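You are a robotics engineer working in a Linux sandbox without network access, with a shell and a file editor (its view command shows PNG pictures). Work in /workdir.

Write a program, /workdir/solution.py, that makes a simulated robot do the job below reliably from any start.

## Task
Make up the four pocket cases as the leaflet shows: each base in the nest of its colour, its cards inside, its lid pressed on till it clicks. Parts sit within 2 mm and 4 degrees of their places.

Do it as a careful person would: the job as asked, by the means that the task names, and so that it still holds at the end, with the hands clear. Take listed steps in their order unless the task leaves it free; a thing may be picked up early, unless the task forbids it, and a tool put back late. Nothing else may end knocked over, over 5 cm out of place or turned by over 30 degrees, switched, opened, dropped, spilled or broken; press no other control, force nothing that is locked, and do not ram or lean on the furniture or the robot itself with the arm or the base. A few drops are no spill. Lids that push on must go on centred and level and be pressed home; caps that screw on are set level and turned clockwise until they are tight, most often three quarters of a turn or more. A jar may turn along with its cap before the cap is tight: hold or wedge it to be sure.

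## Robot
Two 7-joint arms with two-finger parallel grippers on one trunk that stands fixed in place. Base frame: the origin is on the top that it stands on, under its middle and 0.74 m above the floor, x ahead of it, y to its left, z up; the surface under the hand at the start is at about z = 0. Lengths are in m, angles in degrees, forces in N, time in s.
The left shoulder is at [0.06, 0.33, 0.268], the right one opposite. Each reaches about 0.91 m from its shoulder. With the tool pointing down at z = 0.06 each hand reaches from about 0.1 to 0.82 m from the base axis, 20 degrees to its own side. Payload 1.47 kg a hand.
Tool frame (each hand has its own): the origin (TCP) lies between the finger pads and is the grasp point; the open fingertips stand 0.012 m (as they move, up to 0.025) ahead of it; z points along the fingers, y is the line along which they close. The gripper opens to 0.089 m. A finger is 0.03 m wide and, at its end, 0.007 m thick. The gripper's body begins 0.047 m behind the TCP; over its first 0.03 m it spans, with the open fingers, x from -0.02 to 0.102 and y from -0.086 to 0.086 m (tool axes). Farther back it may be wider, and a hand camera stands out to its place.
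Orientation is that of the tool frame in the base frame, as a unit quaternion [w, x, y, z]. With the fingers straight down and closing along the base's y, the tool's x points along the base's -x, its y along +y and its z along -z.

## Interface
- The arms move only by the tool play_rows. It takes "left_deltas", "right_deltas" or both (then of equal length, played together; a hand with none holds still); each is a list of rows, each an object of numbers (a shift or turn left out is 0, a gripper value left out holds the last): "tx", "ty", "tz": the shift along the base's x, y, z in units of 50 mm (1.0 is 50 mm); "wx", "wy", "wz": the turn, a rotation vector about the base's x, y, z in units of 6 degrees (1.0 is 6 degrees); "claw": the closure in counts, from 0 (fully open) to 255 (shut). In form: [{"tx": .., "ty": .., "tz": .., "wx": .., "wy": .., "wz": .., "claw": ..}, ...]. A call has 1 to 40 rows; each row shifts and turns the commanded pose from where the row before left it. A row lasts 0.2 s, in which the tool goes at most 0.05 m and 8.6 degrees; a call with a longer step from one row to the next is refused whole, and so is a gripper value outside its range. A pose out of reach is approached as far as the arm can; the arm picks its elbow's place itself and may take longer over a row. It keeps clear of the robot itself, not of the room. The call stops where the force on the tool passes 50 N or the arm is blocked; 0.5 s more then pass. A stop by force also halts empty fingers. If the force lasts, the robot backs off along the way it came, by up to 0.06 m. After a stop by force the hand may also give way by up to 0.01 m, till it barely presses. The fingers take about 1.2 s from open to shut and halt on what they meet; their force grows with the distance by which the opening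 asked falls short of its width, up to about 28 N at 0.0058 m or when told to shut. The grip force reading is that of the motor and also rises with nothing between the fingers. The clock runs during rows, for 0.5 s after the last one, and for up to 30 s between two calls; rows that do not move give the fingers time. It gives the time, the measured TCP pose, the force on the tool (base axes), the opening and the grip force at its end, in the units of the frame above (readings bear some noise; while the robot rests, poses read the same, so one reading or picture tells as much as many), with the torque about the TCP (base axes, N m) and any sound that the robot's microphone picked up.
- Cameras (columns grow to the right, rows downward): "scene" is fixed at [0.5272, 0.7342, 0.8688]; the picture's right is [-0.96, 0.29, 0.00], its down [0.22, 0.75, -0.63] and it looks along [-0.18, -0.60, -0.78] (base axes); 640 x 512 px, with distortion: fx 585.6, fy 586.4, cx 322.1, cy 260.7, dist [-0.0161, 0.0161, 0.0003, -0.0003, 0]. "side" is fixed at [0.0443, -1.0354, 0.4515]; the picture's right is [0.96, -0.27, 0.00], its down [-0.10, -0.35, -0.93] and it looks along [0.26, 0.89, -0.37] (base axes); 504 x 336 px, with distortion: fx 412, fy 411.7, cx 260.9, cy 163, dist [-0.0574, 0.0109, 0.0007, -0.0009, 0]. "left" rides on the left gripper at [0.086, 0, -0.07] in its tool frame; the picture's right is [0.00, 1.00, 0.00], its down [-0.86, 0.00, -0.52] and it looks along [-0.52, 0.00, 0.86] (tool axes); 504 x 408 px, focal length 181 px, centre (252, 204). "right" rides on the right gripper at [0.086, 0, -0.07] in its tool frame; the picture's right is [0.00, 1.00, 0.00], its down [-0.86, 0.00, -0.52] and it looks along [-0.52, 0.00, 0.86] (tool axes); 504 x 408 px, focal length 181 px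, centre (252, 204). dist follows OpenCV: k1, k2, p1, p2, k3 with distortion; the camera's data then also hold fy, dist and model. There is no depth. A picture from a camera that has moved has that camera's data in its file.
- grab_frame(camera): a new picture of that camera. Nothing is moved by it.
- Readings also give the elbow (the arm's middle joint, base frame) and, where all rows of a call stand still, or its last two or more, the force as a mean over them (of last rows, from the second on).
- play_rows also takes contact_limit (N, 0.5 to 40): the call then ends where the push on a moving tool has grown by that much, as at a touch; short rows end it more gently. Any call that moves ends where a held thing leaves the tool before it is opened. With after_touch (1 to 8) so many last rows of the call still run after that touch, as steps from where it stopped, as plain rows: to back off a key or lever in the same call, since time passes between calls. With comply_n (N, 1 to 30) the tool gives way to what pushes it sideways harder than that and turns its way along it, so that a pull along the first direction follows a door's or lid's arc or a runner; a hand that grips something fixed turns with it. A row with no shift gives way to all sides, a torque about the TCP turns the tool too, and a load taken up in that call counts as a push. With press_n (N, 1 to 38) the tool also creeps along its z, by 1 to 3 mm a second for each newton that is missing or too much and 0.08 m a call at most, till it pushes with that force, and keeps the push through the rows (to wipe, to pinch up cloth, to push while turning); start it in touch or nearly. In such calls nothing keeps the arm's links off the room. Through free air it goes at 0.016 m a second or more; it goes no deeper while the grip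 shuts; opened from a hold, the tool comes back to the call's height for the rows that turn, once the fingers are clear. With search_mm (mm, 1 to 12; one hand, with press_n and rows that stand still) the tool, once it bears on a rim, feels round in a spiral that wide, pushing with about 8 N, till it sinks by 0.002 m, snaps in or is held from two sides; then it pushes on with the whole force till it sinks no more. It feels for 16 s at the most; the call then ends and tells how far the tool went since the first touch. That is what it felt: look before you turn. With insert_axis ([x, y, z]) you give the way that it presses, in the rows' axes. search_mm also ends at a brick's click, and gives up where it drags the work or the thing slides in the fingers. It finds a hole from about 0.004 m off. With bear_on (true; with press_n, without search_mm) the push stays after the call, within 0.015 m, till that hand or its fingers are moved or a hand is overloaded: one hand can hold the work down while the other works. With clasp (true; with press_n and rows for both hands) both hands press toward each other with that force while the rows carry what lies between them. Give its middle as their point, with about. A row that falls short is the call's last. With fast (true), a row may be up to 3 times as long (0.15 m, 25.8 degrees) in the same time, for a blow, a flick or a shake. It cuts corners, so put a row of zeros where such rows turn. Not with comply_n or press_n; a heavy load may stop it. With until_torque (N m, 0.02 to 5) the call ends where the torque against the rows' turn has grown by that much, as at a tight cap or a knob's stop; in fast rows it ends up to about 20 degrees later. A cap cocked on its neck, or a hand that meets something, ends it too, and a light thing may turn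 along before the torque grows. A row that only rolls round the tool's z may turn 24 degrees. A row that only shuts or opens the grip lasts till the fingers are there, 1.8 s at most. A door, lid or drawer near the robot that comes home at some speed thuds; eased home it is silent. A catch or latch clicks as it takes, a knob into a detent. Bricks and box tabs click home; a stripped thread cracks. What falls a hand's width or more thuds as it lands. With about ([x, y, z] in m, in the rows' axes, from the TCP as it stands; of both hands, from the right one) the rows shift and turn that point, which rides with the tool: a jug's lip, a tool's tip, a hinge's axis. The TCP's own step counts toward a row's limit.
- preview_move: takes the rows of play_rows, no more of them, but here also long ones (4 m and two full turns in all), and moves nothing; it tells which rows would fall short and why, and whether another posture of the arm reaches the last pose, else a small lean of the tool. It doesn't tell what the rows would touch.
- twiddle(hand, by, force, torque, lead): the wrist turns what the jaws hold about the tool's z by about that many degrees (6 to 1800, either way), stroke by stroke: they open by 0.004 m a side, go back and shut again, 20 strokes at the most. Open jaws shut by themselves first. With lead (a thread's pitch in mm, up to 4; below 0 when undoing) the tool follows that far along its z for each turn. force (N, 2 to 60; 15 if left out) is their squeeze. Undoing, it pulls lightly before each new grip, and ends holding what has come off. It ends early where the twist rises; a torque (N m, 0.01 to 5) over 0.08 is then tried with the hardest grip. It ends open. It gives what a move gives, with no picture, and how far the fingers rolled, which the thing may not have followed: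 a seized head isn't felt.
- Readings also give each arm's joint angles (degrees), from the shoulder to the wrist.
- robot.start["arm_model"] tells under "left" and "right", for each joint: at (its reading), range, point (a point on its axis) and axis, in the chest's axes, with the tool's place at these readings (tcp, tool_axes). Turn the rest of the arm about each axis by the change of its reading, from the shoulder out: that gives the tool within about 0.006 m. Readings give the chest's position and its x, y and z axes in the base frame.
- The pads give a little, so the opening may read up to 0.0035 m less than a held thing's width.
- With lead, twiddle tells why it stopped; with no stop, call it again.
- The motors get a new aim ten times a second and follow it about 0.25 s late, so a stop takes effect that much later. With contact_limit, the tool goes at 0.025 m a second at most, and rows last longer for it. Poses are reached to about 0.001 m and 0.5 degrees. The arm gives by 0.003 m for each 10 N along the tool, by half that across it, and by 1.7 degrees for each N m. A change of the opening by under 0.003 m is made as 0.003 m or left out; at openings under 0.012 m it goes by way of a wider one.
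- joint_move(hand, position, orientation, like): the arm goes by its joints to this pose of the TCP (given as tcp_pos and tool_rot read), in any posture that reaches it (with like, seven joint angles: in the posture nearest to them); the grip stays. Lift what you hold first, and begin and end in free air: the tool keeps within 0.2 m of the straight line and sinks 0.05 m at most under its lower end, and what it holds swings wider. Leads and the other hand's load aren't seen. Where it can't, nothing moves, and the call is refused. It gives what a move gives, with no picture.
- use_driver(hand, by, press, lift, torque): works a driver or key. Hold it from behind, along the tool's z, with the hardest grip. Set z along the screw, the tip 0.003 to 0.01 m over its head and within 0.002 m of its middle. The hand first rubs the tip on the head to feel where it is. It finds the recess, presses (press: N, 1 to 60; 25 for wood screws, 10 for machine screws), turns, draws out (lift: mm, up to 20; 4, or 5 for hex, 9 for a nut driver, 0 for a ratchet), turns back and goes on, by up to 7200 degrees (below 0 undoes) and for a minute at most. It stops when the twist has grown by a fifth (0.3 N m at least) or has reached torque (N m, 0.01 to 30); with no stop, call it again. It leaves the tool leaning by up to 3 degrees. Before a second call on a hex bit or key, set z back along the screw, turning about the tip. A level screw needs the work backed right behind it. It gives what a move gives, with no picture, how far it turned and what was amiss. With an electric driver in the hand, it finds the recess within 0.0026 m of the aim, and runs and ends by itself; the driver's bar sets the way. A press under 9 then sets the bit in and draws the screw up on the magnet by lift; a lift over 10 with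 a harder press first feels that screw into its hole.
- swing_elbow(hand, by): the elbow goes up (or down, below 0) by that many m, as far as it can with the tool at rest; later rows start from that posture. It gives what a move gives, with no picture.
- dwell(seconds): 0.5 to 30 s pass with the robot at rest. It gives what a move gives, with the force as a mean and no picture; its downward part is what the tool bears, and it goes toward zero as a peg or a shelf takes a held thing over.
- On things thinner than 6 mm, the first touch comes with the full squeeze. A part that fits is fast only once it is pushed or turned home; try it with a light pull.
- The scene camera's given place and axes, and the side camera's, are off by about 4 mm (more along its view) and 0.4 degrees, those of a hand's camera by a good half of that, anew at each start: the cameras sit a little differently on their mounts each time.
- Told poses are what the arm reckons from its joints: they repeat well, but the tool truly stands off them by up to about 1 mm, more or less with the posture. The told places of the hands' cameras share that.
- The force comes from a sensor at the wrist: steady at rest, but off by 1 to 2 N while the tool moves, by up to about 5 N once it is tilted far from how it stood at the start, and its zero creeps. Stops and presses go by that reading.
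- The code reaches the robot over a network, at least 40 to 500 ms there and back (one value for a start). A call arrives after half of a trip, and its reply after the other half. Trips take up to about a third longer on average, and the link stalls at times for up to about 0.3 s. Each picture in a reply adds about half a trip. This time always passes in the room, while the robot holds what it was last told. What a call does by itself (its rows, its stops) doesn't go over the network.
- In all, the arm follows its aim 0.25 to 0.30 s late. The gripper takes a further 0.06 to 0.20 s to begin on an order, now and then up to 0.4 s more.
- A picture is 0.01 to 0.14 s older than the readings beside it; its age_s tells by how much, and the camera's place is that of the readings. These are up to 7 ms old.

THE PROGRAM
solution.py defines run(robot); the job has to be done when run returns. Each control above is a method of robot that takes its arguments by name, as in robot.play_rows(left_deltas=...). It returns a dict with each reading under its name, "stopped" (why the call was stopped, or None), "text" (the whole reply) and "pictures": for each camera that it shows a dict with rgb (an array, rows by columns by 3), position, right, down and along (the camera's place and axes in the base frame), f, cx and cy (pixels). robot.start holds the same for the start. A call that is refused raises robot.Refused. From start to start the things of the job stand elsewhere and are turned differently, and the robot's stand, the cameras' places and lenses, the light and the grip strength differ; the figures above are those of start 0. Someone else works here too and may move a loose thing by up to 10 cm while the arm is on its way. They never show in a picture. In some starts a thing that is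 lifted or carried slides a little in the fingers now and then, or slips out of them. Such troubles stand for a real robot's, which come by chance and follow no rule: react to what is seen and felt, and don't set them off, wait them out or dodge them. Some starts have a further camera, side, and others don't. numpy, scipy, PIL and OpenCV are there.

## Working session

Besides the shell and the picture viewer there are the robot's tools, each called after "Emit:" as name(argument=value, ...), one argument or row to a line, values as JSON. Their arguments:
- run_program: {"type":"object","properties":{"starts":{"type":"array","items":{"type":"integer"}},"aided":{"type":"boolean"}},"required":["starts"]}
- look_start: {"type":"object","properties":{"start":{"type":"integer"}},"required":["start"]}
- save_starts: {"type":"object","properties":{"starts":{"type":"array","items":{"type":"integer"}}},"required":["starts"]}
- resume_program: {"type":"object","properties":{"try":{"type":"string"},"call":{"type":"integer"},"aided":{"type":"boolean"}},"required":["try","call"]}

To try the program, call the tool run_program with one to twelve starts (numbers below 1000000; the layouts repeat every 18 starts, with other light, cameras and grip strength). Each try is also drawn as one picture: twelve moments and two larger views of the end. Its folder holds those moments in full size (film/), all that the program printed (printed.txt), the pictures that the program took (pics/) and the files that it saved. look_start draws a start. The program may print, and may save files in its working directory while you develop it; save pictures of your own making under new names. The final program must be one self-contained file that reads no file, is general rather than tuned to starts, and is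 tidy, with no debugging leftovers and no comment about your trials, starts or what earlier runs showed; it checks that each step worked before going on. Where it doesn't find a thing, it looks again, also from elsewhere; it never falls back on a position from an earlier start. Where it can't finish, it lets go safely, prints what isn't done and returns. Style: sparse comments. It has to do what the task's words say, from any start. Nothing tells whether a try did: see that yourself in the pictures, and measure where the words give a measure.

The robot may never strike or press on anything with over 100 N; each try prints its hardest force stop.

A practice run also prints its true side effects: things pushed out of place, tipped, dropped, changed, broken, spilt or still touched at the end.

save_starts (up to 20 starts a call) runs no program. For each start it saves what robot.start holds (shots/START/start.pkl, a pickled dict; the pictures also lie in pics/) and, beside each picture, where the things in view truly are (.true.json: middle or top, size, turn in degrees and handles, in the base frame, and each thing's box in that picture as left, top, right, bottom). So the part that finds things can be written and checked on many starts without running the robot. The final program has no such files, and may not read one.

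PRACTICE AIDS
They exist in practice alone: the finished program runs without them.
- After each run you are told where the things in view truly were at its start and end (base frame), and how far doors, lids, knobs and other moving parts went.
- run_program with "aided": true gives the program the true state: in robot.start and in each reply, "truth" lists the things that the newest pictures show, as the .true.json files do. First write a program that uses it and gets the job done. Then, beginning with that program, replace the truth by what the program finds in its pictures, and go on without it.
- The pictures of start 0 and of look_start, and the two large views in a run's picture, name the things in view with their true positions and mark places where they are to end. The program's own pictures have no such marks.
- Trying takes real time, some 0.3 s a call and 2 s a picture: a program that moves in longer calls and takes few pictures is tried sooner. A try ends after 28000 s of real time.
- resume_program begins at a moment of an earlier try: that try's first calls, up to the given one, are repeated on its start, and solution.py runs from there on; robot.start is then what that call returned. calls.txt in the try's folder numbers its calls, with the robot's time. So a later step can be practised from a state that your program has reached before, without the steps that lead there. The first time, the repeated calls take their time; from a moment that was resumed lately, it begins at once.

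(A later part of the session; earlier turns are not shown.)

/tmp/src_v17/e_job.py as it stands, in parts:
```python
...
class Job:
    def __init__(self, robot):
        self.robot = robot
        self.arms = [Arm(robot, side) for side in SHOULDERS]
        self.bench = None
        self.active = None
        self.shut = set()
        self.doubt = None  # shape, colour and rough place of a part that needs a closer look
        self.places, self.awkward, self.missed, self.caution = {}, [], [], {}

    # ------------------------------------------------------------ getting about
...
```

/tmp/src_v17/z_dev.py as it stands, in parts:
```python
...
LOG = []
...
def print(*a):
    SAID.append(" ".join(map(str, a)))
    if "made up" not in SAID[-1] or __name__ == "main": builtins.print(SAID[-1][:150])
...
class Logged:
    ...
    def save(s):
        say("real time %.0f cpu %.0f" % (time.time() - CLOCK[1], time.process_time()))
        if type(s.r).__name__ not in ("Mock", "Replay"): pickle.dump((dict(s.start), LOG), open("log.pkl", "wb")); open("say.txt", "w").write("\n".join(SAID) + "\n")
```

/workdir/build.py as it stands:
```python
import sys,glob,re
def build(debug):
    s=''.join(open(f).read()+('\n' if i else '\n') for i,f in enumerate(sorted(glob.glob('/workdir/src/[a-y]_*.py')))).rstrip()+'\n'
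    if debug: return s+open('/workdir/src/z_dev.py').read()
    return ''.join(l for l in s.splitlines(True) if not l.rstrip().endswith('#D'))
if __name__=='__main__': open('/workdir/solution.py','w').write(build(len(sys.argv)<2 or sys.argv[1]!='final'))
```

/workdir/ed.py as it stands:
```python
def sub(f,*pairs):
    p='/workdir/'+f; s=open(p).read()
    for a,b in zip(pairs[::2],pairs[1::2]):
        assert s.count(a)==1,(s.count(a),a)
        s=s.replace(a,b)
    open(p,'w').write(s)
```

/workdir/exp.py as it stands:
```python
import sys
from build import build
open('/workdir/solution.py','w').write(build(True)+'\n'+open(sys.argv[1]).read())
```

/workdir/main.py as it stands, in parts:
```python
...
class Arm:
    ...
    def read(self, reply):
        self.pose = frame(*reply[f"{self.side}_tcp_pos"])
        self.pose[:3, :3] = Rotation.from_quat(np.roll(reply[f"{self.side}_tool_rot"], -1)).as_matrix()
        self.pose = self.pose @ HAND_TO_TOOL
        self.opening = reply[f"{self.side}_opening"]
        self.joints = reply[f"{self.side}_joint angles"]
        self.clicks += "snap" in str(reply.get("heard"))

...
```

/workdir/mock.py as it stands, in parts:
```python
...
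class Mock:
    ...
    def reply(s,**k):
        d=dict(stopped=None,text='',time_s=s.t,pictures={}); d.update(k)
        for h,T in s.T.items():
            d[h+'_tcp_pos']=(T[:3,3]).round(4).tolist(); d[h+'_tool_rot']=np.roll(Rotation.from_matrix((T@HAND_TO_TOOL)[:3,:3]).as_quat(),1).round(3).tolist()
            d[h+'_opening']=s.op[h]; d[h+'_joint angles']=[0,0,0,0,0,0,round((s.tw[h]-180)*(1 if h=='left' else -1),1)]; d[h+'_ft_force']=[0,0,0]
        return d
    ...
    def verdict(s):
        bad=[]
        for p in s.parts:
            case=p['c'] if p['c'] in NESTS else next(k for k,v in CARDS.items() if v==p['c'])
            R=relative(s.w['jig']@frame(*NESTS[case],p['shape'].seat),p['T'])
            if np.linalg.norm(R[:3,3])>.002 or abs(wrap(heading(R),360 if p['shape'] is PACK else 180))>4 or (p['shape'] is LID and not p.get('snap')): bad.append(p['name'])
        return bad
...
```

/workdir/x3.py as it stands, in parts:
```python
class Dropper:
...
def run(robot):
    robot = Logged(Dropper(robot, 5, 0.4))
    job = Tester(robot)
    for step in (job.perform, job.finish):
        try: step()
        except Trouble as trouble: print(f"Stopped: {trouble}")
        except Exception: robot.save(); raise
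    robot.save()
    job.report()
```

Emit:
run_program(
  starts=[26,0,4,5,9,12,14,15],
  aided=true,
)

```text
start 26: the program crashed; ended at 88 s after 44 calls; force stops 0; side effects: none; picture: runs/017_start26/film.png
truly, at the start (base frame, m): red pocket case base middle [0.12, -0.096, 0.009], turned 96.0 degrees; white card pack middle [0.433, 0.445, 0.011], turned 169.0 degrees; blue pocket case base middle [0.215, 0.34, 0.009], turned 41.0 degrees; yellow card pack middle [0.356, -0.223, 0.011], turned 35.0 degrees; green pocket case base middle [0.362, 0.295, 0.009], turned -87.0 degrees; pink card pack middle [0.163, -0.198, 0.011], turned -98.0 degrees; black pocket case base middle [0.286, -0.088, 0.009], turned 18.0 degrees; teal card pack middle [0.019, 0.459, 0.011], turned -1.0 degrees; red pocket case lid middle [0.227, -0.338, 0.013], turned -133.0 degrees; blue pocket case lid middle [0.409, 0.554, 0.013], turned -91.0 degrees; green pocket case lid middle [0.21, 0.529, 0.013], turned 9.0 degrees; black pocket case lid middle [0.385, -0.392, 0.013], turned -37.0 degrees; leaflet middle [0.588, 0.078, 0.133], turned -95.0 degrees
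truly, at the end (base frame, m): red pocket case base middle [0.12, -0.096, 0.009], turned 96.0 degrees; white card pack middle [0.433, 0.445, 0.011], turned 169.0 degrees; blue pocket case base middle [0.215, 0.34, 0.009], turned 41.0 degrees; yellow card pack middle [0.356, -0.223, 0.011], turned 35.0 degrees; green pocket case base middle [0.362, 0.295, 0.009], turned -87.0 degrees; pink card pack middle [0.163, -0.198, 0.011], turned -98.0 degrees; black pocket case base middle [0.286, -0.088, 0.009], turned 18.0 degrees; teal card pack middle [0.019, 0.459, 0.011], turned -1.0 degrees; red pocket case lid middle [0.227, -0.338, 0.013], turned -133.0 degrees; blue pocket case lid middle [0.409, 0.554, 0.013], turned -91.0 degrees; green pocket case lid middle [0.21, 0.529, 0.013], turned 9.0 degrees; black pocket case lid middle [0.385, -0.392, 0.013], turned -37.0 degrees
Traceback (most recent call last):
  File "solution.py", line 1641, in run
    try: step()
         ~~~~^^
  File "solution.py", line 1546, in perform
    failures[case] += not self.add(case)
                          ~~~~~~~~^^^^^^
  File "solution.py", line 1630, in add
    thing, way, hand = self.approach(shape, colour, case)
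                       ~~~~~~~~~~~~~^^^^^^^^^^^^^^^^^^^^^
  File "solution.py", line 1296, in approach
    way = self.plan(thing, shape, case)
  File "solution.py", line 1259, in plan
    for way in itertools.islice(ways, 24):
               ~~~~~~~~~~~~~~~~^^^^^^^^^^
  File "solution.py", line 1258, in <genexpr>
    ways = (way for way in ways if way.arm.strain(pose @ way.grip.pose, caution[way.arm]) < np.inf)
                                                                        ~~~~~~~^^^^^^^^^
KeyError: <<run_path>.Arm object at 0x7f8088bc9e80>

start 0: the program crashed; ended at 60 s after 30 calls; force stops 0; side effects: none; picture: runs/017_start0/film.png
truly, at the start (base frame, m): red pocket case base middle [0.146, -0.161, 0.009], turned -124.0 degrees; white card pack middle [0.271, 0.457, 0.011], turned 65.0 degrees; blue pocket case base middle [0.086, 0.192, 0.009], turned 13.0 degrees; yellow card pack middle [0.464, -0.26, 0.011], turned -66.0 degrees; green pocket case base middle [0.159, 0.057, 0.009], turned 57.0 degrees; pink card pack middle [0.231, -0.361, 0.011], turned 118.0 degrees; black pocket case base middle [0.318, -0.255, 0.009], turned -104.0 degrees; teal card pack middle [0.346, 0.183, 0.011], turned -12.0 degrees; red pocket case lid middle [0.282, -0.489, 0.013], turned -172.0 degrees; blue pocket case lid middle [0.487, 0.178, 0.013], turned -105.0 degrees; green pocket case lid middle [0.347, 0.341, 0.013], turned -69.0 degrees; black pocket case lid middle [0.513, -0.466, 0.013], turned 13.0 degrees; leaflet middle [0.658, -0.081, 0.133], turned -90.0 degrees
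truly, at the end (base frame, m): red pocket case base middle [0.146, -0.161, 0.009], turned -124.0 degrees; white card pack middle [0.271, 0.457, 0.011], turned 65.0 degrees; blue pocket case base middle [0.086, 0.192, 0.009], turned 13.0 degrees; yellow card pack middle [0.464, -0.26, 0.011], turned -66.0 degrees; green pocket case base middle [0.159, 0.057, 0.009], turned 57.0 degrees; pink card pack middle [0.231, -0.361, 0.011], turned 118.0 degrees; black pocket case base middle [0.318, -0.255, 0.009], turned -104.0 degrees; teal card pack middle [0.346, 0.183, 0.011], turned -12.0 degrees; red pocket case lid middle [0.282, -0.489, 0.013], turned -172.0 degrees; blue pocket case lid middle [0.487, 0.178, 0.013], turned -105.0 degrees; green pocket case lid middle [0.347, 0.341, 0.013], turned -69.0 degrees; black pocket case lid middle [0.513, -0.466, 0.013], turned 13.0 degrees; leaflet middle [0.658, -0.081, 0.133], turned -90.0 degrees
Traceback (most recent call last):
  File "solution.py", line 1641, in run
    try: step()
         ~~~~^^
  File "solution.py", line 1546, in perform
    failures[case] += not self.add(case)
                          ~~~~~~~~^^^^^^
  File "solution.py", line 1630, in add
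    thing, way, hand = self.approach(shape, colour, case)
                       ~~~~~~~~~~~~~^^^^^^^^^^^^^^^^^^^^^
  File "solution.py", line 1296, in approach
    way = self.plan(thing, shape, case)
  File "solution.py", line 1259, in plan
    for way in itertools.islice(ways, 24):
               ~~~~~~~~~~~~~~~~^^^^^^^^^^
  File "solution.py", line 1258, in <genexpr>
    ways = (way for way in ways if way.arm.strain(pose @ way.grip.pose, caution[way.arm]) < np.inf)
                                                                        ~~~~~~~^^^^^^^^^
KeyError: <<run_path>.Arm object at 0x7fe0d4bd7390>

start 4: the program crashed; ended at 50 s after 26 calls; force stops 0; side effects: none; picture: runs/017_start4/film.png
truly, at the start (base frame, m): red pocket case base middle [0.286, -0.354, 0.009], turned 102.0 degrees; white card pack middle [0.318, 0.182, 0.011], turned 50.0 degrees; blue pocket case base middle [0.148, -0.002, 0.009], turned -128.0 degrees; yellow card pack middle [0.425, -0.515, 0.011], turned -92.0 degrees; green pocket case base middle [0.43, 0.057, 0.009], turned 156.0 degrees; pink card pack middle [0.252, -0.46, 0.011], turned -85.0 degrees; black pocket case base middle [0.443, -0.343, 0.009], turned -177.0 degrees; teal card pack middle [0.357, 0.304, 0.011], turned -25.0 degrees; red pocket case lid middle [0.333, -0.624, 0.013], turned -164.0 degrees; blue pocket case lid middle [0.59, 0.26, 0.013], turned -125.0 degrees; green pocket case lid middle [0.143, 0.145, 0.013], turned 32.0 degrees; black pocket case lid middle [0.455, -0.673, 0.013], turned 7.0 degrees; leaflet middle [0.618, -0.14, 0.133], turned -95.0 degrees
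truly, at the end (base frame, m): red pocket case base middle [0.286, -0.354, 0.009], turned 102.0 degrees; white card pack middle [0.318, 0.182, 0.011], turned 50.0 degrees; blue pocket case base middle [0.148, -0.002, 0.009], turned -128.0 degrees; yellow card pack middle [0.425, -0.515, 0.011], turned -92.0 degrees; green pocket case base middle [0.43, 0.057, 0.009], turned 156.0 degrees; pink card pack middle [0.252, -0.46, 0.011], turned -85.0 degrees; black pocket case base middle [0.443, -0.343, 0.009], turned -177.0 degrees; teal card pack middle [0.357, 0.304, 0.011], turned -25.0 degrees; red pocket case lid middle [0.333, -0.624, 0.013], turned -164.0 degrees; blue pocket case lid middle [0.59, 0.26, 0.013], turned -125.0 degrees; green pocket case lid middle [0.143, 0.145, 0.013], turned 32.0 degrees; black pocket case lid middle [0.455, -0.673, 0.013], turned 7.0 degrees; leaflet middle [0.618, -0.14, 0.133], turned -95.0 degrees
Traceback (most recent call last):
  File "solution.py", line 1641, in run
    try: step()
         ~~~~^^
  File "solution.py", line 1546, in perform
    failures[case] += not self.add(case)
                          ~~~~~~~~^^^^^^
  File "solution.py", line 1630, in add
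    thing, way, hand = self.approach(shape, colour, case)
                       ~~~~~~~~~~~~~^^^^^^^^^^^^^^^^^^^^^
  File "solution.py", line 1296, in approach
    way = self.plan(thing, shape, case)
  File "solution.py", line 1259, in plan
    for way in itertools.islice(ways, 24):
               ~~~~~~~~~~~~~~~~^^^^^^^^^^
  File "solution.py", line 1258, in <genexpr>
    ways = (way for way in ways if way.arm.strain(pose @ way.grip.pose, caution[way.arm]) < np.inf)
                                                                        ~~~~~~~^^^^^^^^^
KeyError: <<run_path>.Arm object at 0x7f833d269fd0>

start 5: the program crashed; ended at 58 s after 33 calls; force stops 0; side effects: none; picture: runs/017_start5/film.png
truly, at the start (base frame, m): red pocket case base middle [0.34, -0.379, 0.009], turned -176.0 degrees; white card pack middle [0.311, 0.09, 0.011], turned -12.0 degrees; blue pocket case base middle [0.17, -0.073, 0.009], turned -5.0 degrees; yellow card pack middle [0.263, -0.634, 0.011], turned 31.0 degrees; green pocket case base middle [0.414, 0.058, 0.009], turned 156.0 degrees; pink card pack middle [0.425, -0.659, 0.011], turned 47.0 degrees; black pocket case base middle [0.466, -0.313, 0.009], turned 50.0 degrees; teal card pack middle [0.162, 0.088, 0.011], turned 14.0 degrees; red pocket case lid middle [0.122, -0.45, 0.013], turned 131.0 degrees; blue pocket case lid middle [0.458, 0.227, 0.013], turned 42.0 degrees; green pocket case lid middle [0.241, 0.27, 0.013], turned -6.0 degrees; black pocket case lid middle [0.427, -0.469, 0.013], turned 2.0 degrees; leaflet middle [0.645, -0.149, 0.133], turned -92.0 degrees
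truly, at the end (base frame, m): red pocket case base middle [0.34, -0.379, 0.009], turned -176.0 degrees; white card pack middle [0.311, 0.09, 0.011], turned -12.0 degrees; blue pocket case base middle [0.17, -0.073, 0.009], turned -5.0 degrees; yellow card pack middle [0.263, -0.634, 0.011], turned 31.0 degrees; green pocket case base middle [0.414, 0.058, 0.009], turned 156.0 degrees; pink card pack middle [0.425, -0.659, 0.011], turned 47.0 degrees; black pocket case base middle [0.466, -0.313, 0.009], turned 50.0 degrees; teal card pack middle [0.162, 0.088, 0.011], turned 14.0 degrees; red pocket case lid middle [0.122, -0.45, 0.013], turned 131.0 degrees; blue pocket case lid middle [0.458, 0.227, 0.013], turned 42.0 degrees; green pocket case lid middle [0.241, 0.27, 0.013], turned -6.0 degrees; black pocket case lid middle [0.427, -0.469, 0.013], turned 2.0 degrees
Traceback (most recent call last):
  File "solution.py", line 1641, in run
    try: step()
         ~~~~^^
  File "solution.py", line 1546, in perform
    failures[case] += not self.add(case)
                          ~~~~~~~~^^^^^^
  File "solution.py", line 1630, in add
    thing, way, hand = self.approach(shape, colour, case)
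                       ~~~~~~~~~~~~~^^^^^^^^^^^^^^^^^^^^^
  File "solution.py", line 1296, in approach
    way = self.plan(thing, shape, case)
  File "solution.py", line 1259, in plan
    for way in itertools.islice(ways, 24):
               ~~~~~~~~~~~~~~~~^^^^^^^^^^
  File "solution.py", line 1258, in <genexpr>
    ways = (way for way in ways if way.arm.strain(pose @ way.grip.pose, caution[way.arm]) < np.inf)
                                                                        ~~~~~~~^^^^^^^^^
KeyError: <<run_path>.Arm object at 0x7f991e7db390>

start 9: the program crashed; ended at 68 s after 39 calls; force stops 0; side effects: none; picture: runs/017_start9/film.png
truly, at the start (base frame, m): red pocket case base middle [0.193, -0.207, 0.009], turned 69.0 degrees; white card pack middle [0.429, 0.276, 0.011], turned 142.0 degrees; blue pocket case base middle [0.198, 0.108, 0.009], turned -58.0 degrees; yellow card pack middle [0.315, -0.364, 0.011], turned 71.0 degrees; green pocket case base middle [0.441, 0.143, 0.009], turned -123.0 degrees; pink card pack middle [0.158, -0.067, 0.011], turned -50.0 degrees; black pocket case base middle [0.415, -0.224, 0.009], turned -80.0 degrees; teal card pack middle [0.218, 0.288, 0.011], turned -111.0 degrees; red pocket case lid middle [0.356, -0.489, 0.013], turned 143.0 degrees; blue pocket case lid middle [0.423, 0.445, 0.013], turned 145.0 degrees; green pocket case lid middle [0.298, 0.483, 0.013], turned 8.0 degrees; black pocket case lid middle [0.541, -0.375, 0.013], turned -120.0 degrees; leaflet middle [0.649, 0.016, 0.133], turned -86.0 degrees
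truly, at the end (base frame, m): red pocket case base middle [0.193, -0.207, 0.009], turned 69.0 degrees; white card pack middle [0.429, 0.276, 0.011], turned 142.0 degrees; blue pocket case base middle [0.198, 0.108, 0.009], turned -58.0 degrees; yellow card pack middle [0.315, -0.364, 0.011], turned 71.0 degrees; green pocket case base middle [0.441, 0.143, 0.009], turned -123.0 degrees; pink card pack middle [0.158, -0.067, 0.011], turned -50.0 degrees; black pocket case base middle [0.415, -0.224, 0.009], turned -80.0 degrees; teal card pack middle [0.218, 0.288, 0.011], turned -111.0 degrees; red pocket case lid middle [0.356, -0.489, 0.013], turned 143.0 degrees; blue pocket case lid middle [0.423, 0.445, 0.013], turned 145.0 degrees; green pocket case lid middle [0.298, 0.483, 0.013], turned 8.0 degrees; black pocket case lid middle [0.541, -0.375, 0.013], turned -120.0 degrees
Traceback (most recent call last):
  File "solution.py", line 1641, in run
    try: step()
         ~~~~^^
  File "solution.py", line 1546, in perform
    failures[case] += not self.add(case)
                          ~~~~~~~~^^^^^^
  File "solution.py", line 1630, in add
    thing, way, hand = self.approach(shape, colour, case)
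                       ~~~~~~~~~~~~~^^^^^^^^^^^^^^^^^^^^^
  File "solution.py", line 1296, in approach
    way = self.plan(thing, shape, case)
  File "solution.py", line 1259, in plan
    for way in itertools.islice(ways, 24):
               ~~~~~~~~~~~~~~~~^^^^^^^^^^
  File "solution.py", line 1258, in <genexpr>
    ways = (way for way in ways if way.arm.strain(pose @ way.grip.pose, caution[way.arm]) < np.inf)
                                                                        ~~~~~~~^^^^^^^^^
KeyError: <<run_path>.Arm object at 0x7f96f1269e80>

start 12: the program crashed; ended at 62 s after 32 calls; force stops 0; side effects: none; picture: runs/017_start12/film.png
truly, at the start (base frame, m): red pocket case base middle [0.556, -0.323, 0.009], turned -89.0 degrees; white card pack middle [0.428, 0.365, 0.011], turned 174.0 degrees; blue pocket case base middle [0.163, 0.165, 0.009], turned 140.0 degrees; yellow card pack middle [0.304, -0.035, 0.011], turned -26.0 degrees; green pocket case base middle [0.29, 0.435, 0.009], turned -166.0 degrees; pink card pack middle [0.124, 0.022, 0.011], turned -53.0 degrees; black pocket case base middle [0.439, -0.083, 0.009], turned -33.0 degrees; teal card pack middle [0.198, 0.473, 0.011], turned 174.0 degrees; red pocket case lid middle [0.104, -0.193, 0.013], turned -172.0 degrees; blue pocket case lid middle [0.423, 0.524, 0.013], turned -64.0 degrees; green pocket case lid middle [0.362, 0.629, 0.013], turned 101.0 degrees; black pocket case lid middle [0.302, -0.179, 0.013], turned 112.0 degrees; leaflet middle [0.64, 0.12, 0.133], turned -92.0 degrees
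truly, at the end (base frame, m): red pocket case base middle [0.556, -0.323, 0.009], turned -89.0 degrees; white card pack middle [0.428, 0.365, 0.011], turned 174.0 degrees; blue pocket case base middle [0.163, 0.165, 0.009], turned 140.0 degrees; yellow card pack middle [0.304, -0.035, 0.011], turned -26.0 degrees; green pocket case base middle [0.29, 0.435, 0.009], turned -166.0 degrees; pink card pack middle [0.124, 0.022, 0.011], turned -53.0 degrees; black pocket case base middle [0.439, -0.083, 0.009], turned -33.0 degrees; teal card pack middle [0.198, 0.473, 0.011], turned 174.0 degrees; red pocket case lid middle [0.104, -0.193, 0.013], turned -172.0 degrees; blue pocket case lid middle [0.423, 0.524, 0.013], turned -64.0 degrees; green pocket case lid middle [0.362, 0.629, 0.013], turned 101.0 degrees; black pocket case lid middle [0.302, -0.179, 0.013], turned 112.0 degrees
Traceback (most recent call last):
  File "solution.py", line 1641, in run
    try: step()
         ~~~~^^
  File "solution.py", line 1546, in perform
    failures[case] += not self.add(case)
                          ~~~~~~~~^^^^^^
  File "solution.py", line 1630, in add
    thing, way, hand = self.approach(shape, colour, case)
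                       ~~~~~~~~~~~~~^^^^^^^^^^^^^^^^^^^^^
  File "solution.py", line 1296, in approach
    way = self.plan(thing, shape, case)
  File "solution.py", line 1259, in plan
    for way in itertools.islice(ways, 24):
               ~~~~~~~~~~~~~~~~^^^^^^^^^^
  File "solution.py", line 1258, in <genexpr>
    ways = (way for way in ways if way.arm.strain(pose @ way.grip.pose, caution[way.arm]) < np.inf)
                                                                        ~~~~~~~^^^^^^^^^
KeyError: <<run_path>.Arm object at 0x7f864a9ef390>

start 14: the program crashed; ended at 68 s after 37 calls; force stops 0; side effects: none; picture: runs/017_start14/film.png
truly, at the start (base frame, m): red pocket case base middle [0.2, -0.324, 0.009], turned -27.0 degrees; white card pack middle [0.459, 0.192, 0.011], turned -53.0 degrees; blue pocket case base middle [0.258, 0.064, 0.009], turned 97.0 degrees; yellow card pack middle [0.48, -0.436, 0.011], turned -22.0 degrees; green pocket case base middle [0.392, 0.071, 0.009], turned 112.0 degrees; pink card pack middle [0.145, -0.463, 0.011], turned -156.0 degrees; black pocket case base middle [0.326, -0.374, 0.009], turned -145.0 degrees; teal card pack middle [0.095, 0.035, 0.011], turned -174.0 degrees; red pocket case lid middle [0.283, -0.54, 0.013], turned 135.0 degrees; blue pocket case lid middle [0.393, 0.34, 0.013], turned -41.0 degrees; green pocket case lid middle [0.225, 0.237, 0.013], turned -18.0 degrees; black pocket case lid middle [0.581, -0.544, 0.013], turned -98.0 degrees; leaflet middle [0.62, -0.136, 0.133], turned -100.0 degrees
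truly, at the end (base frame, m): red pocket case base middle [0.2, -0.324, 0.009], turned -27.0 degrees; white card pack middle [0.459, 0.192, 0.011], turned -53.0 degrees; blue pocket case base middle [0.258, 0.064, 0.009], turned 97.0 degrees; yellow card pack middle [0.48, -0.436, 0.011], turned -22.0 degrees; green pocket case base middle [0.392, 0.071, 0.009], turned 112.0 degrees; pink card pack middle [0.145, -0.463, 0.011], turned -156.0 degrees; black pocket case base middle [0.326, -0.374, 0.009], turned -145.0 degrees; teal card pack middle [0.095, 0.035, 0.011], turned -174.0 degrees; red pocket case lid middle [0.283, -0.54, 0.013], turned 135.0 degrees; blue pocket case lid middle [0.393, 0.34, 0.013], turned -41.0 degrees; green pocket case lid middle [0.225, 0.237, 0.013], turned -18.0 degrees; black pocket case lid middle [0.581, -0.544, 0.013], turned -98.0 degrees
Traceback (most recent call last):
  File "solution.py", line 1641, in run
    try: step()
         ~~~~^^
  File "solution.py", line 1546, in perform
    failures[case] += not self.add(case)
                          ~~~~~~~~^^^^^^
  File "solution.py", line 1630, in add
    thing, way, hand = self.approach(shape, colour, case)
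                       ~~~~~~~~~~~~~^^^^^^^^^^^^^^^^^^^^^
  File "solution.py", line 1296, in approach
    way = self.plan(thing, shape, case)
  File "solution.py", line 1259, in plan
    for way in itertools.islice(ways, 24):
               ~~~~~~~~~~~~~~~~^^^^^^^^^^
  File "solution.py", line 1258, in <genexpr>
    ways = (way for way in ways if way.arm.strain(pose @ way.grip.pose, caution[way.arm]) < np.inf)
                                                                        ~~~~~~~^^^^^^^^^
KeyError: <<run_path>.Arm object at 0x7fb49cc6dfd0>

start 15: the program crashed; ended at 80 s after 45 calls; force stops 0; side effects: none; picture: runs/017_start15/film.png
truly, at the start (base frame, m): red pocket case base middle [0.096, -0.217, 0.009], turned -78.0 degrees; white card pack middle [0.406, 0.257, 0.011], turned -82.0 degrees; blue pocket case base middle [0.169, 0.087, 0.009], turned -90.0 degrees; yellow card pack middle [0.457, -0.26, 0.011], turned 2.0 degrees; green pocket case base middle [0.411, 0.144, 0.009], turned 29.0 degrees; pink card pack middle [0.252, -0.384, 0.011], turned -178.0 degrees; black pocket case base middle [0.232, -0.245, 0.009], turned -169.0 degrees; teal card pack middle [0.193, 0.24, 0.011], turned -78.0 degrees; red pocket case lid middle [0.174, -0.548, 0.013], turned 104.0 degrees; blue pocket case lid middle [0.443, 0.407, 0.013], turned 26.0 degrees; green pocket case lid middle [0.187, 0.383, 0.013], turned 31.0 degrees; black pocket case lid middle [0.53, -0.462, 0.013], turned 173.0 degrees; leaflet middle [0.646, -0.092, 0.133], turned -87.0 degrees
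truly, at the end (base frame, m): red pocket case base middle [0.096, -0.217, 0.009], turned -78.0 degrees; white card pack middle [0.406, 0.257, 0.011], turned -82.0 degrees; blue pocket case base middle [0.169, 0.087, 0.009], turned -90.0 degrees; yellow card pack middle [0.457, -0.26, 0.011], turned 2.0 degrees; green pocket case base middle [0.411, 0.144, 0.009], turned 29.0 degrees; pink card pack middle [0.252, -0.384, 0.011], turned -178.0 degrees; black pocket case base middle [0.232, -0.245, 0.009], turned -169.0 degrees; teal card pack middle [0.193, 0.24, 0.011], turned -78.0 degrees; red pocket case lid middle [0.174, -0.548, 0.013], turned 104.0 degrees; blue pocket case lid middle [0.443, 0.407, 0.013], turned 26.0 degrees; green pocket case lid middle [0.187, 0.383, 0.013], turned 31.0 degrees; black pocket case lid middle [0.53, -0.462, 0.013], turned 173.0 degrees
Traceback (most recent call last):
  File "solution.py", line 1641, in run
    try: step()
         ~~~~^^
  File "solution.py", line 1546, in perform
    failures[case] += not self.add(case)
                          ~~~~~~~~^^^^^^
  File "solution.py", line 1630, in add
    thing, way, hand = self.approach(shape, colour, case)
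                       ~~~~~~~~~~~~~^^^^^^^^^^^^^^^^^^^^^
  File "solution.py", line 1296, in approach
    way = self.plan(thing, shape, case)
  File "solution.py", line 1259, in plan
    for way in itertools.islice(ways, 24):
               ~~~~~~~~~~~~~~~~^^^^^^^^^^
  File "solution.py", line 1258, in <genexpr>
    ways = (way for way in ways if way.arm.strain(pose @ way.grip.pose, caution[way.arm]) < np.inf)
                                                                        ~~~~~~~^^^^^^^^^
KeyError: <<run_path>.Arm object at 0x7fea107db390>
```

```bash
cd /workdir; python3 - <<'E'
from ed import sub
sub('src/e_job.py','''        self.places, self.awkward, self.missed, self.caution = {}, [], [], {}
''','''        self.places, self.awkward, self.missed = {}, [], []
        self.caution = dict.fromkeys(self.arms, 0)
''')
sub('mock.py',"d[h+'_opening']=s.op[h];","d[h+'_opening']=s.op[h]; d[h+'_grasp_force']=27*any(p['hand']==h for p in s.parts);")
sub('x3.py','robot = Logged(Dropper(robot, 5, 0.4))','robot = Logged(Dropper(robot, 5, 0.4)); ')
E
sed -i 's/not in ("Mock", "Replay")/not in ("Mock", "Replay") and __name__ != "main"/' src/z_dev.py
cat > mx.py <<'E'
from mock import *
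import main,io,contextlib,traceback
exec(open(sys.argv[1]).read(),main.__dict__)
for n in map(int,sys.argv[2:]):
    m=Mock(n); buf=io.StringIO()
    with contextlib.redirect_stdout(buf):
        try: main.run(m)
        except Exception: traceback.print_exc(file=sys.stdout)
    open(f'/tmp/mock{n}.txt','w').write(buf.getvalue())
    for l in [l for l in buf.getvalue().splitlines() if not l.startswith('[') and 'made up' not in l][:24]: print('   ',l[:150])
    print('layout',n,'bad',m.verdict(),'hits',m.hits,'calls',len(LOG),flush=True)
E
python3 -c "import dev"; (OMP_NUM_THREADS=1 timeout 560 python3 mx.py x3.py 4 > /tmp/ma.txt 2>&1 &  OMP_NUM_THREADS=1 timeout 560 python3 mx.py x3.py 9 > /tmp/mb.txt 2>&1; wait); cat /tmp/ma.txt /tmp/mb.txt; grep -E "DRAG|dragged|EXPECT" /tmp/mock4.txt
```

```text
    MOCK hand hits left (0.1478 -0.0020 0.0389 | 142.1 0.0 0.0) [2]
    MOCK hand hits left (0.1478 -0.0020 0.0389 | 142.1 0.0 0.0) [2]
    MOCK drop red pocket case base
    red base: it slipped out of the fingers
    MOCK drop red pocket case base
    red base: it slipped out of the fingers
    MOCK drop red pocket case base
    red base: it slipped out of the fingers
    MOCK drop red pocket case base
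    red base: it slipped out of the fingers
    MOCK drop green pocket case base
    green base: it slipped out of the fingers
layout 4 bad [] hits 2 calls 395
    MOCK hand hits left (0.1981 0.1082 0.0389 | 32.2 0.0 0.0) [2]
    MOCK hand hits left (0.1981 0.1082 0.0389 | 32.2 0.0 0.0) [2]
    MOCK drop red pocket case base
    red base: it slipped out of the fingers
    MOCK drop red pocket case base
    red base: it slipped out of the fingers
    MOCK drop red pocket case base
    red base: it slipped out of the fingers
    MOCK drop black pocket case base
    black base: it slipped out of the fingers
    MOCK load hits black pocket case base (0.3714 -0.1652 0.0140 | 6.3 0.0 0.0)
    MOCK drop black pocket case base
    black base: it slipped out of the fingers
layout 9 bad [] hits 3 calls 404
[23 32] DRAG base (0.1478 -0.0020 0.0001 | 142.1 0.0 -0.0)
[31 49]   dragged (0.1478 -0.0020 0.0289 | 142.1 0.0 0.0) (0.1478 -0.0270 0.0289 | 142.1 0.0 0.0) (0.1478 -0.0270 0.0416 | 142.1 0.0 0.0)
[32 50] EXPECT [ 0.14783147 -0.02696498]
[44 56] DRAG card pack (0.3182 0.1820 0.0001 | 140.2 -0.0 -0.0)
[51 62]   dragged (0.3182 0.1820 0.0464 | 140.2 0.0 0.0) (0.3432 0.1820 0.0464 | 140.2 0.0 0.0) (0.3432 0.1820 0.0465 | 140.1 0.0 0.0)
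[52 63] EXPECT [0.34322619 0.18196993]
[65 76] DRAG lid (0.4549 -0.6727 0.0002 | 97.1 0.0 0.0)
[72 86]   dragged (0.4549 -0.6727 0.0494 | 97.1 0.0 0.0) (0.4357 -0.6265 0.0494 | 97.1 0.0 0.0) (0.4357 -0.6265 0.0495 | 97.1 0.0 0.0)
[73 87] EXPECT [ 0.43574062 -0.62651501]
```

```bash
cd /workdir; sed -i 's/Dropper(robot, 5, 0.4)); /Dropper(robot, 6, 0.28))/' x3.py; python3 exp.py x3.py; rm -rf runs/017_* runs/00[1-9]_*/log.pkl runs/01[0-3]_*/log.pkl; du -sh runs
```

```text
4.4G	runs
```

Emit:
run_program(
  starts=[26,0,4,5,9,12,14,15],
  aided=true,
)

```text
start 26: the program ran to its end; ended at 1001 s after 585 calls; force stops 0; side effects: none; picture: runs/018_start26/film.png
truly, at the start (base frame, m): red pocket case base middle [0.12, -0.096, 0.009], turned 96.0 degrees; white card pack middle [0.433, 0.445, 0.011], turned 169.0 degrees; blue pocket case base middle [0.215, 0.34, 0.009], turned 41.0 degrees; yellow card pack middle [0.356, -0.223, 0.011], turned 35.0 degrees; green pocket case base middle [0.362, 0.295, 0.009], turned -87.0 degrees; pink card pack middle [0.163, -0.198, 0.011], turned -98.0 degrees; black pocket case base middle [0.286, -0.088, 0.009], turned 18.0 degrees; teal card pack middle [0.019, 0.459, 0.011], turned -1.0 degrees; red pocket case lid middle [0.227, -0.338, 0.013], turned -133.0 degrees; blue pocket case lid middle [0.409, 0.554, 0.013], turned -91.0 degrees; green pocket case lid middle [0.21, 0.529, 0.013], turned 9.0 degrees; black pocket case lid middle [0.385, -0.392, 0.013], turned -37.0 degrees; leaflet middle [0.588, 0.078, 0.133], turned -95.0 degrees
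truly, at the end (base frame, m): red pocket case base middle [0.367, 0.153, 0.018], turned 90.0 degrees; white card pack middle [0.367, 0.152, 0.025], turned -90.0 degrees; blue pocket case base middle [0.367, 0.048, 0.018], turned -90.0 degrees; yellow card pack middle [0.368, 0.048, 0.025], turned -90.0 degrees; green pocket case base middle [0.243, 0.152, 0.018], turned -90.0 degrees; black pocket case base middle [0.243, 0.049, 0.018], turned 90.0 degrees; teal card pack middle [0.243, 0.049, 0.025], turned -90.0 degrees; red pocket case lid middle [0.367, 0.153, 0.027], turned -90.0 degrees; blue pocket case lid middle [0.367, 0.048, 0.027], turned -90.0 degrees; green pocket case lid middle [0.243, 0.152, 0.027], turned -90.0 degrees; black pocket case lid middle [0.243, 0.049, 0.027], turned 90.0 degrees
black base: it slipped out of the fingers
black base: it slipped out of the fingers
teal card pack: it slipped out of the fingers
white card pack: it slipped out of the fingers
pink card pack: it slipped out of the fingers
blue lid: it slipped out of the fingers

start 0: the program ran to its end; ended at 1353 s after 749 calls; force stops 0; side effects: none; picture: runs/018_start0/film.png
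truly, at the start (base frame, m): red pocket case base middle [0.146, -0.161, 0.009], turned -124.0 degrees; white card pack middle [0.271, 0.457, 0.011], turned 65.0 degrees; blue pocket case base middle [0.086, 0.192, 0.009], turned 13.0 degrees; yellow card pack middle [0.464, -0.26, 0.011], turned -66.0 degrees; green pocket case base middle [0.159, 0.057, 0.009], turned 57.0 degrees; pink card pack middle [0.231, -0.361, 0.011], turned 118.0 degrees; black pocket case base middle [0.318, -0.255, 0.009], turned -104.0 degrees; teal card pack middle [0.346, 0.183, 0.011], turned -12.0 degrees; red pocket case lid middle [0.282, -0.489, 0.013], turned -172.0 degrees; blue pocket case lid middle [0.487, 0.178, 0.013], turned -105.0 degrees; green pocket case lid middle [0.347, 0.341, 0.013], turned -69.0 degrees; black pocket case lid middle [0.513, -0.466, 0.013], turned 13.0 degrees; leaflet middle [0.658, -0.081, 0.133], turned -90.0 degrees
truly, at the end (base frame, m): red pocket case base middle [0.417, 0.002, 0.018], turned -90.0 degrees; white card pack middle [0.417, 0.003, 0.025], turned -90.0 degrees; blue pocket case base middle [0.417, -0.102, 0.018], turned -90.0 degrees; yellow card pack middle [0.418, -0.102, 0.025], turned -90.0 degrees; green pocket case base middle [0.293, 0.002, 0.018], turned 90.0 degrees; pink card pack middle [0.294, 0.002, 0.025], turned -90.0 degrees; black pocket case base middle [0.293, -0.102, 0.018], turned -90.0 degrees; teal card pack middle [0.294, -0.101, 0.025], turned -90.0 degrees; red pocket case lid middle [0.417, 0.002, 0.027], turned -90.0 degrees; blue pocket case lid middle [0.417, -0.102, 0.027], turned -90.0 degrees; green pocket case lid middle [0.294, 0.001, 0.028], turned -90.0 degrees; black pocket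 case lid middle [0.293, -0.102, 0.027], turned 90.0 degrees
drag test neither hand can take it as it lies
red base: it slipped out of the fingers
red base: it slipped out of the fingers
blue base: it slipped out of the fingers
blue base: it slipped out of the fingers
blue base: it slipped out of the fingers
blue base: neither hand can take it as it lies
blue base: it has shifted in the fingers
black base: it slipped out of the fingers
green base: it slipped out of the fingers
white card pack: neither hand can take it as it lies
white card pack: neither hand can take it as it lies
white card pack: it couldn't be approached
pink card pack: it slipped out of the fingers

start 4: the program ran to its end; ended at 3236 s after 2067 calls; force stops 0; side effects: none; picture: runs/018_start4/film.png
truly, at the start (base frame, m): red pocket case base middle [0.286, -0.354, 0.009], turned 102.0 degrees; white card pack middle [0.318, 0.182, 0.011], turned 50.0 degrees; blue pocket case base middle [0.148, -0.002, 0.009], turned -128.0 degrees; yellow card pack middle [0.425, -0.515, 0.011], turned -92.0 degrees; green pocket case base middle [0.43, 0.057, 0.009], turned 156.0 degrees; pink card pack middle [0.252, -0.46, 0.011], turned -85.0 degrees; black pocket case base middle [0.443, -0.343, 0.009], turned -177.0 degrees; teal card pack middle [0.357, 0.304, 0.011], turned -25.0 degrees; red pocket case lid middle [0.333, -0.624, 0.013], turned -164.0 degrees; blue pocket case lid middle [0.59, 0.26, 0.013], turned -125.0 degrees; green pocket case lid middle [0.143, 0.145, 0.013], turned 32.0 degrees; black pocket case lid middle [0.455, -0.673, 0.013], turned 7.0 degrees; leaflet middle [0.618, -0.14, 0.133], turned -95.0 degrees
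truly, at the end (base frame, m): red pocket case base middle [0.417, -0.098, 0.018], turned 90.0 degrees; white card pack middle [0.418, -0.099, 0.026], turned -90.0 degrees; blue pocket case base middle [0.417, -0.202, 0.018], turned -90.0 degrees; yellow card pack middle [0.418, -0.202, 0.025], turned -90.0 degrees; pink card pack middle [0.292, -0.097, 0.025], turned -90.0 degrees; black pocket case base middle [0.293, -0.202, 0.018], turned -90.0 degrees; teal card pack middle [0.293, -0.202, 0.025], turned -89.0 degrees; red pocket case lid middle [0.316, -0.138, 0.046], turned 90.0 degrees; blue pocket case lid middle [0.417, -0.202, 0.027], turned -90.0 degrees; green pocket case lid middle [0.293, -0.097, 0.027], turned 90.0 degrees; black pocket case lid middle [0.293, -0.202, 0.027], turned 90.0 degrees
red base: it has shifted in the fingers
red base: it slipped out of the fingers
blue base: it didn't go in
white card pack: it slipped out of the fingers
white card pack: it slipped out of the fingers
white card pack: it slipped out of the fingers
green lid: it slipped out of the fingers
green lid: it slipped out of the fingers
blue lid: it didn't go in
red lid: it slipped out of the fingers
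red lid: neither hand can take it as it lies
red lid: the fingers met something
red lid: the fingers met something
red lid: the fingers met something
red lid: the fingers met something
red lid: the fingers met something
red lid: it couldn't be approached
red lid: it wasn't found
red lid: it couldn't be approached
red lid: the left arm didn't get there
red lid: it couldn't be approached
red lid: it wasn't found
The red case still lacks its lid.

start 5: the program ran to its end; ended at 835 s after 532 calls; force stops 0; side effects: none; picture: runs/018_start5/film.png
truly, at the start (base frame, m): red pocket case base middle [0.34, -0.379, 0.009], turned -176.0 degrees; white card pack middle [0.311, 0.09, 0.011], turned -12.0 degrees; blue pocket case base middle [0.17, -0.073, 0.009], turned -5.0 degrees; yellow card pack middle [0.263, -0.634, 0.011], turned 31.0 degrees; green pocket case base middle [0.414, 0.058, 0.009], turned 156.0 degrees; pink card pack middle [0.425, -0.659, 0.011], turned 47.0 degrees; black pocket case base middle [0.466, -0.313, 0.009], turned 50.0 degrees; teal card pack middle [0.162, 0.088, 0.011], turned 14.0 degrees; red pocket case lid middle [0.122, -0.45, 0.013], turned 131.0 degrees; blue pocket case lid middle [0.458, 0.227, 0.013], turned 42.0 degrees; green pocket case lid middle [0.241, 0.27, 0.013], turned -6.0 degrees; black pocket case lid middle [0.427, -0.469, 0.013], turned 2.0 degrees; leaflet middle [0.645, -0.149, 0.133], turned -92.0 degrees
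truly, at the end (base frame, m): red pocket case base middle [0.417, -0.098, 0.018], turned -90.0 degrees; white card pack middle [0.417, -0.098, 0.025], turned -90.0 degrees; blue pocket case base middle [0.417, -0.202, 0.018], turned -90.0 degrees; yellow card pack middle [0.418, -0.203, 0.025], turned -90.0 degrees; green pocket case base middle [0.293, -0.098, 0.018], turned 90.0 degrees; pink card pack middle [0.293, -0.098, 0.025], turned -90.0 degrees; black pocket case base middle [0.293, -0.202, 0.018], turned 90.0 degrees; teal card pack middle [0.294, -0.202, 0.025], turned -90.0 degrees; red pocket case lid middle [0.417, -0.098, 0.027], turned -90.0 degrees; blue pocket case lid middle [0.417, -0.202, 0.027], turned -90.0 degrees; green pocket case lid middle [0.293, -0.098, 0.027], turned -90.0 degrees; black pocket case lid middle [0.294, -0.202, 0.028], turned 90.0 degrees
red base: it slipped out of the fingers
red base: the fingers didn't shut on it
red base: it couldn't be approached
yellow card pack: it slipped out of the fingers
yellow card pack: it slipped out of the fingers
red lid: it slipped out of the fingers

start 9: the program crashed; ended at 878 s after 575 calls; force stops 0; side effects: none; picture: runs/018_start9/film.png
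truly, at the start (base frame, m): red pocket case base middle [0.193, -0.207, 0.009], turned 69.0 degrees; white card pack middle [0.429, 0.276, 0.011], turned 142.0 degrees; blue pocket case base middle [0.198, 0.108, 0.009], turned -58.0 degrees; yellow card pack middle [0.315, -0.364, 0.011], turned 71.0 degrees; green pocket case base middle [0.441, 0.143, 0.009], turned -123.0 degrees; pink card pack middle [0.158, -0.067, 0.011], turned -50.0 degrees; black pocket case base middle [0.415, -0.224, 0.009], turned -80.0 degrees; teal card pack middle [0.218, 0.288, 0.011], turned -111.0 degrees; red pocket case lid middle [0.356, -0.489, 0.013], turned 143.0 degrees; blue pocket case lid middle [0.423, 0.445, 0.013], turned 145.0 degrees; green pocket case lid middle [0.298, 0.483, 0.013], turned 8.0 degrees; black pocket case lid middle [0.541, -0.375, 0.013], turned -120.0 degrees; leaflet middle [0.649, 0.016, 0.133], turned -86.0 degrees
truly, at the end (base frame, m): red pocket case base middle [0.426, 0.002, 0.02], turned 90.0 degrees; white card pack middle [0.425, 0.002, 0.028], turned -90.0 degrees; blue pocket case base middle [0.417, -0.102, 0.018], turned -90.0 degrees; yellow card pack middle [0.417, -0.102, 0.025], turned -90.0 degrees; green pocket case base middle [0.293, 0.002, 0.018], turned -90.0 degrees; pink card pack middle [0.293, 0.002, 0.025], turned -90.0 degrees; black pocket case base middle [0.293, -0.102, 0.018], turned -90.0 degrees; teal card pack middle [0.293, -0.102, 0.025], turned -90.0 degrees; red pocket case lid middle [0.425, 0.003, 0.031], turned -90.0 degrees; blue pocket case lid middle [0.417, -0.102, 0.027], turned 90.0 degrees; green pocket case lid middle [0.293, 0.002, 0.027], turned -90.0 degrees; black pocket case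 lid middle [0.293, -0.102, 0.027], turned -90.0 degrees; leaflet middle [0.649, 0.016, 0.133], turned -86.0 degrees
yellow card pack: it slipped out of the fingers
white card pack: it slipped out of the fingers
red lid: it slipped out of the fingers
red lid: the fingers didn't shut on it
red lid: the fingers didn't shut on it
red lid: the fingers didn't shut on it
red lid: the fingers didn't shut on it
red lid: the fingers didn't shut on it
Traceback (most recent call last):
  File "solution.py", line 1642, in run
    try: step()
         ~~~~^^
  File "solution.py", line 1546, in perform
    case = min(waiting, key=rank)
  File "solution.py", line 1542, in rank
    thing = self.bench.find(ORDER[stage], colour_of(ORDER[stage], case))
  File "solution.py", line 923, in find
    return things[-1 if shape is LID else 0]
           ~~~~~~^^^^^^^^^^^^^^^^^^^^^^^^^^^
IndexError: list index out of range

start 12: the program ran to its end; ended at 1029 s after 640 calls; force stops 0; side effects: none; picture: runs/018_start12/film.png
truly, at the start (base frame, m): red pocket case base middle [0.556, -0.323, 0.009], turned -89.0 degrees; white card pack middle [0.428, 0.365, 0.011], turned 174.0 degrees; blue pocket case base middle [0.163, 0.165, 0.009], turned 140.0 degrees; yellow card pack middle [0.304, -0.035, 0.011], turned -26.0 degrees; green pocket case base middle [0.29, 0.435, 0.009], turned -166.0 degrees; pink card pack middle [0.124, 0.022, 0.011], turned -53.0 degrees; black pocket case base middle [0.439, -0.083, 0.009], turned -33.0 degrees; teal card pack middle [0.198, 0.473, 0.011], turned 174.0 degrees; red pocket case lid middle [0.104, -0.193, 0.013], turned -172.0 degrees; blue pocket case lid middle [0.423, 0.524, 0.013], turned -64.0 degrees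; green pocket case lid middle [0.362, 0.629, 0.013], turned 101.0 degrees; black pocket case lid middle [0.302, -0.179, 0.013], turned 112.0 degrees; leaflet middle [0.64, 0.12, 0.133], turned -92.0 degrees
truly, at the end (base frame, m): red pocket case base middle [0.417, 0.202, 0.018], turned -90.0 degrees; white card pack middle [0.418, 0.201, 0.025], turned -90.0 degrees; blue pocket case base middle [0.417, 0.098, 0.018], turned 90.0 degrees; yellow card pack middle [0.418, 0.098, 0.025], turned -90.0 degrees; green pocket case base middle [0.303, 0.202, 0.02], turned 89.0 degrees; pink card pack middle [0.303, 0.202, 0.028], turned -91.0 degrees; black pocket case base middle [0.293, 0.098, 0.018], turned 90.0 degrees; teal card pack middle [0.293, 0.097, 0.025], turned -90.0 degrees; red pocket case lid middle [0.417, 0.202, 0.027], turned -90.0 degrees; blue pocket case lid middle [0.417, 0.098, 0.027], turned -90.0 degrees; green pocket case lid middle [0.303, 0.202, 0.03], turned 89.0 degrees; black pocket case lid middle [0.293, 0.098, 0.027], turned 90.0 degrees
black base: it slipped out of the fingers
white card pack: it slipped out of the fingers
green lid: it slipped out of the fingers
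green lid: the fingers didn't shut on it
green lid: the fingers didn't shut on it
green lid: it slipped out of the fingers
green lid: it slipped out of the fingers
green lid: it slipped out of the fingers
green lid: it slipped out of the fingers
While letting go: it slipped out of the fingers
The green case has its lid on, but no click was heard.

start 14: the program ran to its end; ended at 871 s after 585 calls; force stops 0; side effects: none; picture: runs/018_start14/film.png
truly, at the start (base frame, m): red pocket case base middle [0.2, -0.324, 0.009], turned -27.0 degrees; white card pack middle [0.459, 0.192, 0.011], turned -53.0 degrees; blue pocket case base middle [0.258, 0.064, 0.009], turned 97.0 degrees; yellow card pack middle [0.48, -0.436, 0.011], turned -22.0 degrees; green pocket case base middle [0.392, 0.071, 0.009], turned 112.0 degrees; pink card pack middle [0.145, -0.463, 0.011], turned -156.0 degrees; black pocket case base middle [0.326, -0.374, 0.009], turned -145.0 degrees; teal card pack middle [0.095, 0.035, 0.011], turned -174.0 degrees; red pocket case lid middle [0.283, -0.54, 0.013], turned 135.0 degrees; blue pocket case lid middle [0.393, 0.34, 0.013], turned -41.0 degrees; green pocket case lid middle [0.225, 0.237, 0.013], turned -18.0 degrees; black pocket case lid middle [0.581, -0.544, 0.013], turned -98.0 degrees; leaflet middle [0.62, -0.136, 0.133], turned -100.0 degrees
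truly, at the end (base frame, m): red pocket case base middle [0.417, -0.098, 0.018], turned -90.0 degrees; white card pack middle [0.418, -0.097, 0.025], turned -90.0 degrees; blue pocket case base middle [0.417, -0.202, 0.018], turned 90.0 degrees; yellow card pack middle [0.417, -0.202, 0.025], turned -90.0 degrees; green pocket case base middle [0.293, -0.098, 0.018], turned 90.0 degrees; pink card pack middle [0.293, -0.098, 0.025], turned -90.0 degrees; black pocket case base middle [0.293, -0.202, 0.018], turned -90.0 degrees; red pocket case lid middle [0.417, -0.098, 0.027], turned -90.0 degrees; blue pocket case lid middle [0.417, -0.202, 0.027], turned -90.0 degrees; green pocket case lid middle [0.293, -0.098, 0.027], turned -90.0 degrees; black pocket case lid middle [0.293, -0.202, 0.027], turned -90.0 degrees
red base: it slipped out of the fingers
red base: it slipped out of the fingers
pink card pack: it slipped out of the fingers
pink card pack: it slipped out of the fingers
pink card pack: it slipped out of the fingers
white card pack: it slipped out of the fingers
red lid: it slipped out of the fingers

start 15: the program ran to its end; ended at 646 s after 400 calls; force stops 0; side effects: none; picture: runs/018_start15/film.png
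truly, at the start (base frame, m): red pocket case base middle [0.096, -0.217, 0.009], turned -78.0 degrees; white card pack middle [0.406, 0.257, 0.011], turned -82.0 degrees; blue pocket case base middle [0.169, 0.087, 0.009], turned -90.0 degrees; yellow card pack middle [0.457, -0.26, 0.011], turned 2.0 degrees; green pocket case base middle [0.411, 0.144, 0.009], turned 29.0 degrees; pink card pack middle [0.252, -0.384, 0.011], turned -178.0 degrees; black pocket case base middle [0.232, -0.245, 0.009], turned -169.0 degrees; teal card pack middle [0.193, 0.24, 0.011], turned -78.0 degrees; red pocket case lid middle [0.174, -0.548, 0.013], turned 104.0 degrees; blue pocket case lid middle [0.443, 0.407, 0.013], turned 26.0 degrees; green pocket case lid middle [0.187, 0.383, 0.013], turned 31.0 degrees; black pocket case lid middle [0.53, -0.462, 0.013], turned 173.0 degrees; leaflet middle [0.646, -0.092, 0.133], turned -87.0 degrees
truly, at the end (base frame, m): red pocket case base middle [0.064, -0.296, 0.009], turned -81.0 degrees; white card pack middle [0.429, 0.265, 0.011], turned -82.0 degrees; blue pocket case base middle [0.147, 0.076, 0.009], turned -90.0 degrees; yellow card pack middle [0.457, -0.26, 0.011], turned 2.0 degrees; green pocket case base middle [0.411, 0.144, 0.009], turned 29.0 degrees; pink card pack middle [0.252, -0.384, 0.011], turned -178.0 degrees; black pocket case base middle [0.232, -0.245, 0.009], turned -169.0 degrees; teal card pack middle [0.193, 0.24, 0.011], turned -78.0 degrees; red pocket case lid middle [0.174, -0.548, 0.013], turned 104.0 degrees; blue pocket case lid middle [0.443, 0.407, 0.013], turned 26.0 degrees; green pocket case lid middle [0.187, 0.383, 0.013], turned 31.0 degrees; black pocket case lid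 middle [0.514, -0.419, 0.013], turned 173.0 degrees
way there for the left arm
red base: there is no way there for the left arm
red base: there is no way there for the left arm
red base: there is no way there for the left arm
red base: there is no way there for the left arm
red base: there is no way there for the left arm
red base: there is no way there for the left arm
red base: there is no way there for the left arm
red base: there is no way there for the left arm
blue base: there is no way there for the left arm
blue base: there is no way there for the left arm
blue base: there is no way there for the left arm
blue base: there is no way there for the left arm
blue base: there is no way there for the left arm
blue base: there is no way there for the left arm
blue base: there is no way there for the left arm
blue base: there is no way there for the left arm
blue base: there is no way there for the left arm
blue base: there is no way there for the left arm
blue base: there is no way there for the left arm
blue base: there is no way there for the left arm
green base: there is no way there for the left arm
green base: there is no way there for the left arm
green base: there is no way there for the left arm
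green base: there is no way there for the left arm
green base: there is no way there for the left arm
green base: there is no way there for the left arm
green base: there is no way there for the left arm
green base: there is no way there for the left arm
green base: there is no way there for the left arm
green base: there is no way there for the left arm
green base: there is no way there for the left arm
green base: there is no way there for the left arm
black base: there is no way there for the left arm
black base: there is no way there for the left arm
black base: there is no way there for the left arm
black base: there is no way there for the left arm
black base: there is no way there for the left arm
black base: there is no way there for the left arm
black base: there is no way there for the left arm
black base: there is no way there for the left arm
black base: there is no way there for the left arm
black base: there is no way there for the left arm
black base: there is no way there for the left arm
black base: there is no way there for the left arm
Stopped: there is no way there for the left arm
The red case still lacks its base, card pack, lid.
The blue case still lacks its base, card pack, lid.
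The green case still lacks its base, card pack, lid.
The black case still lacks its base, card pack, lid.
```

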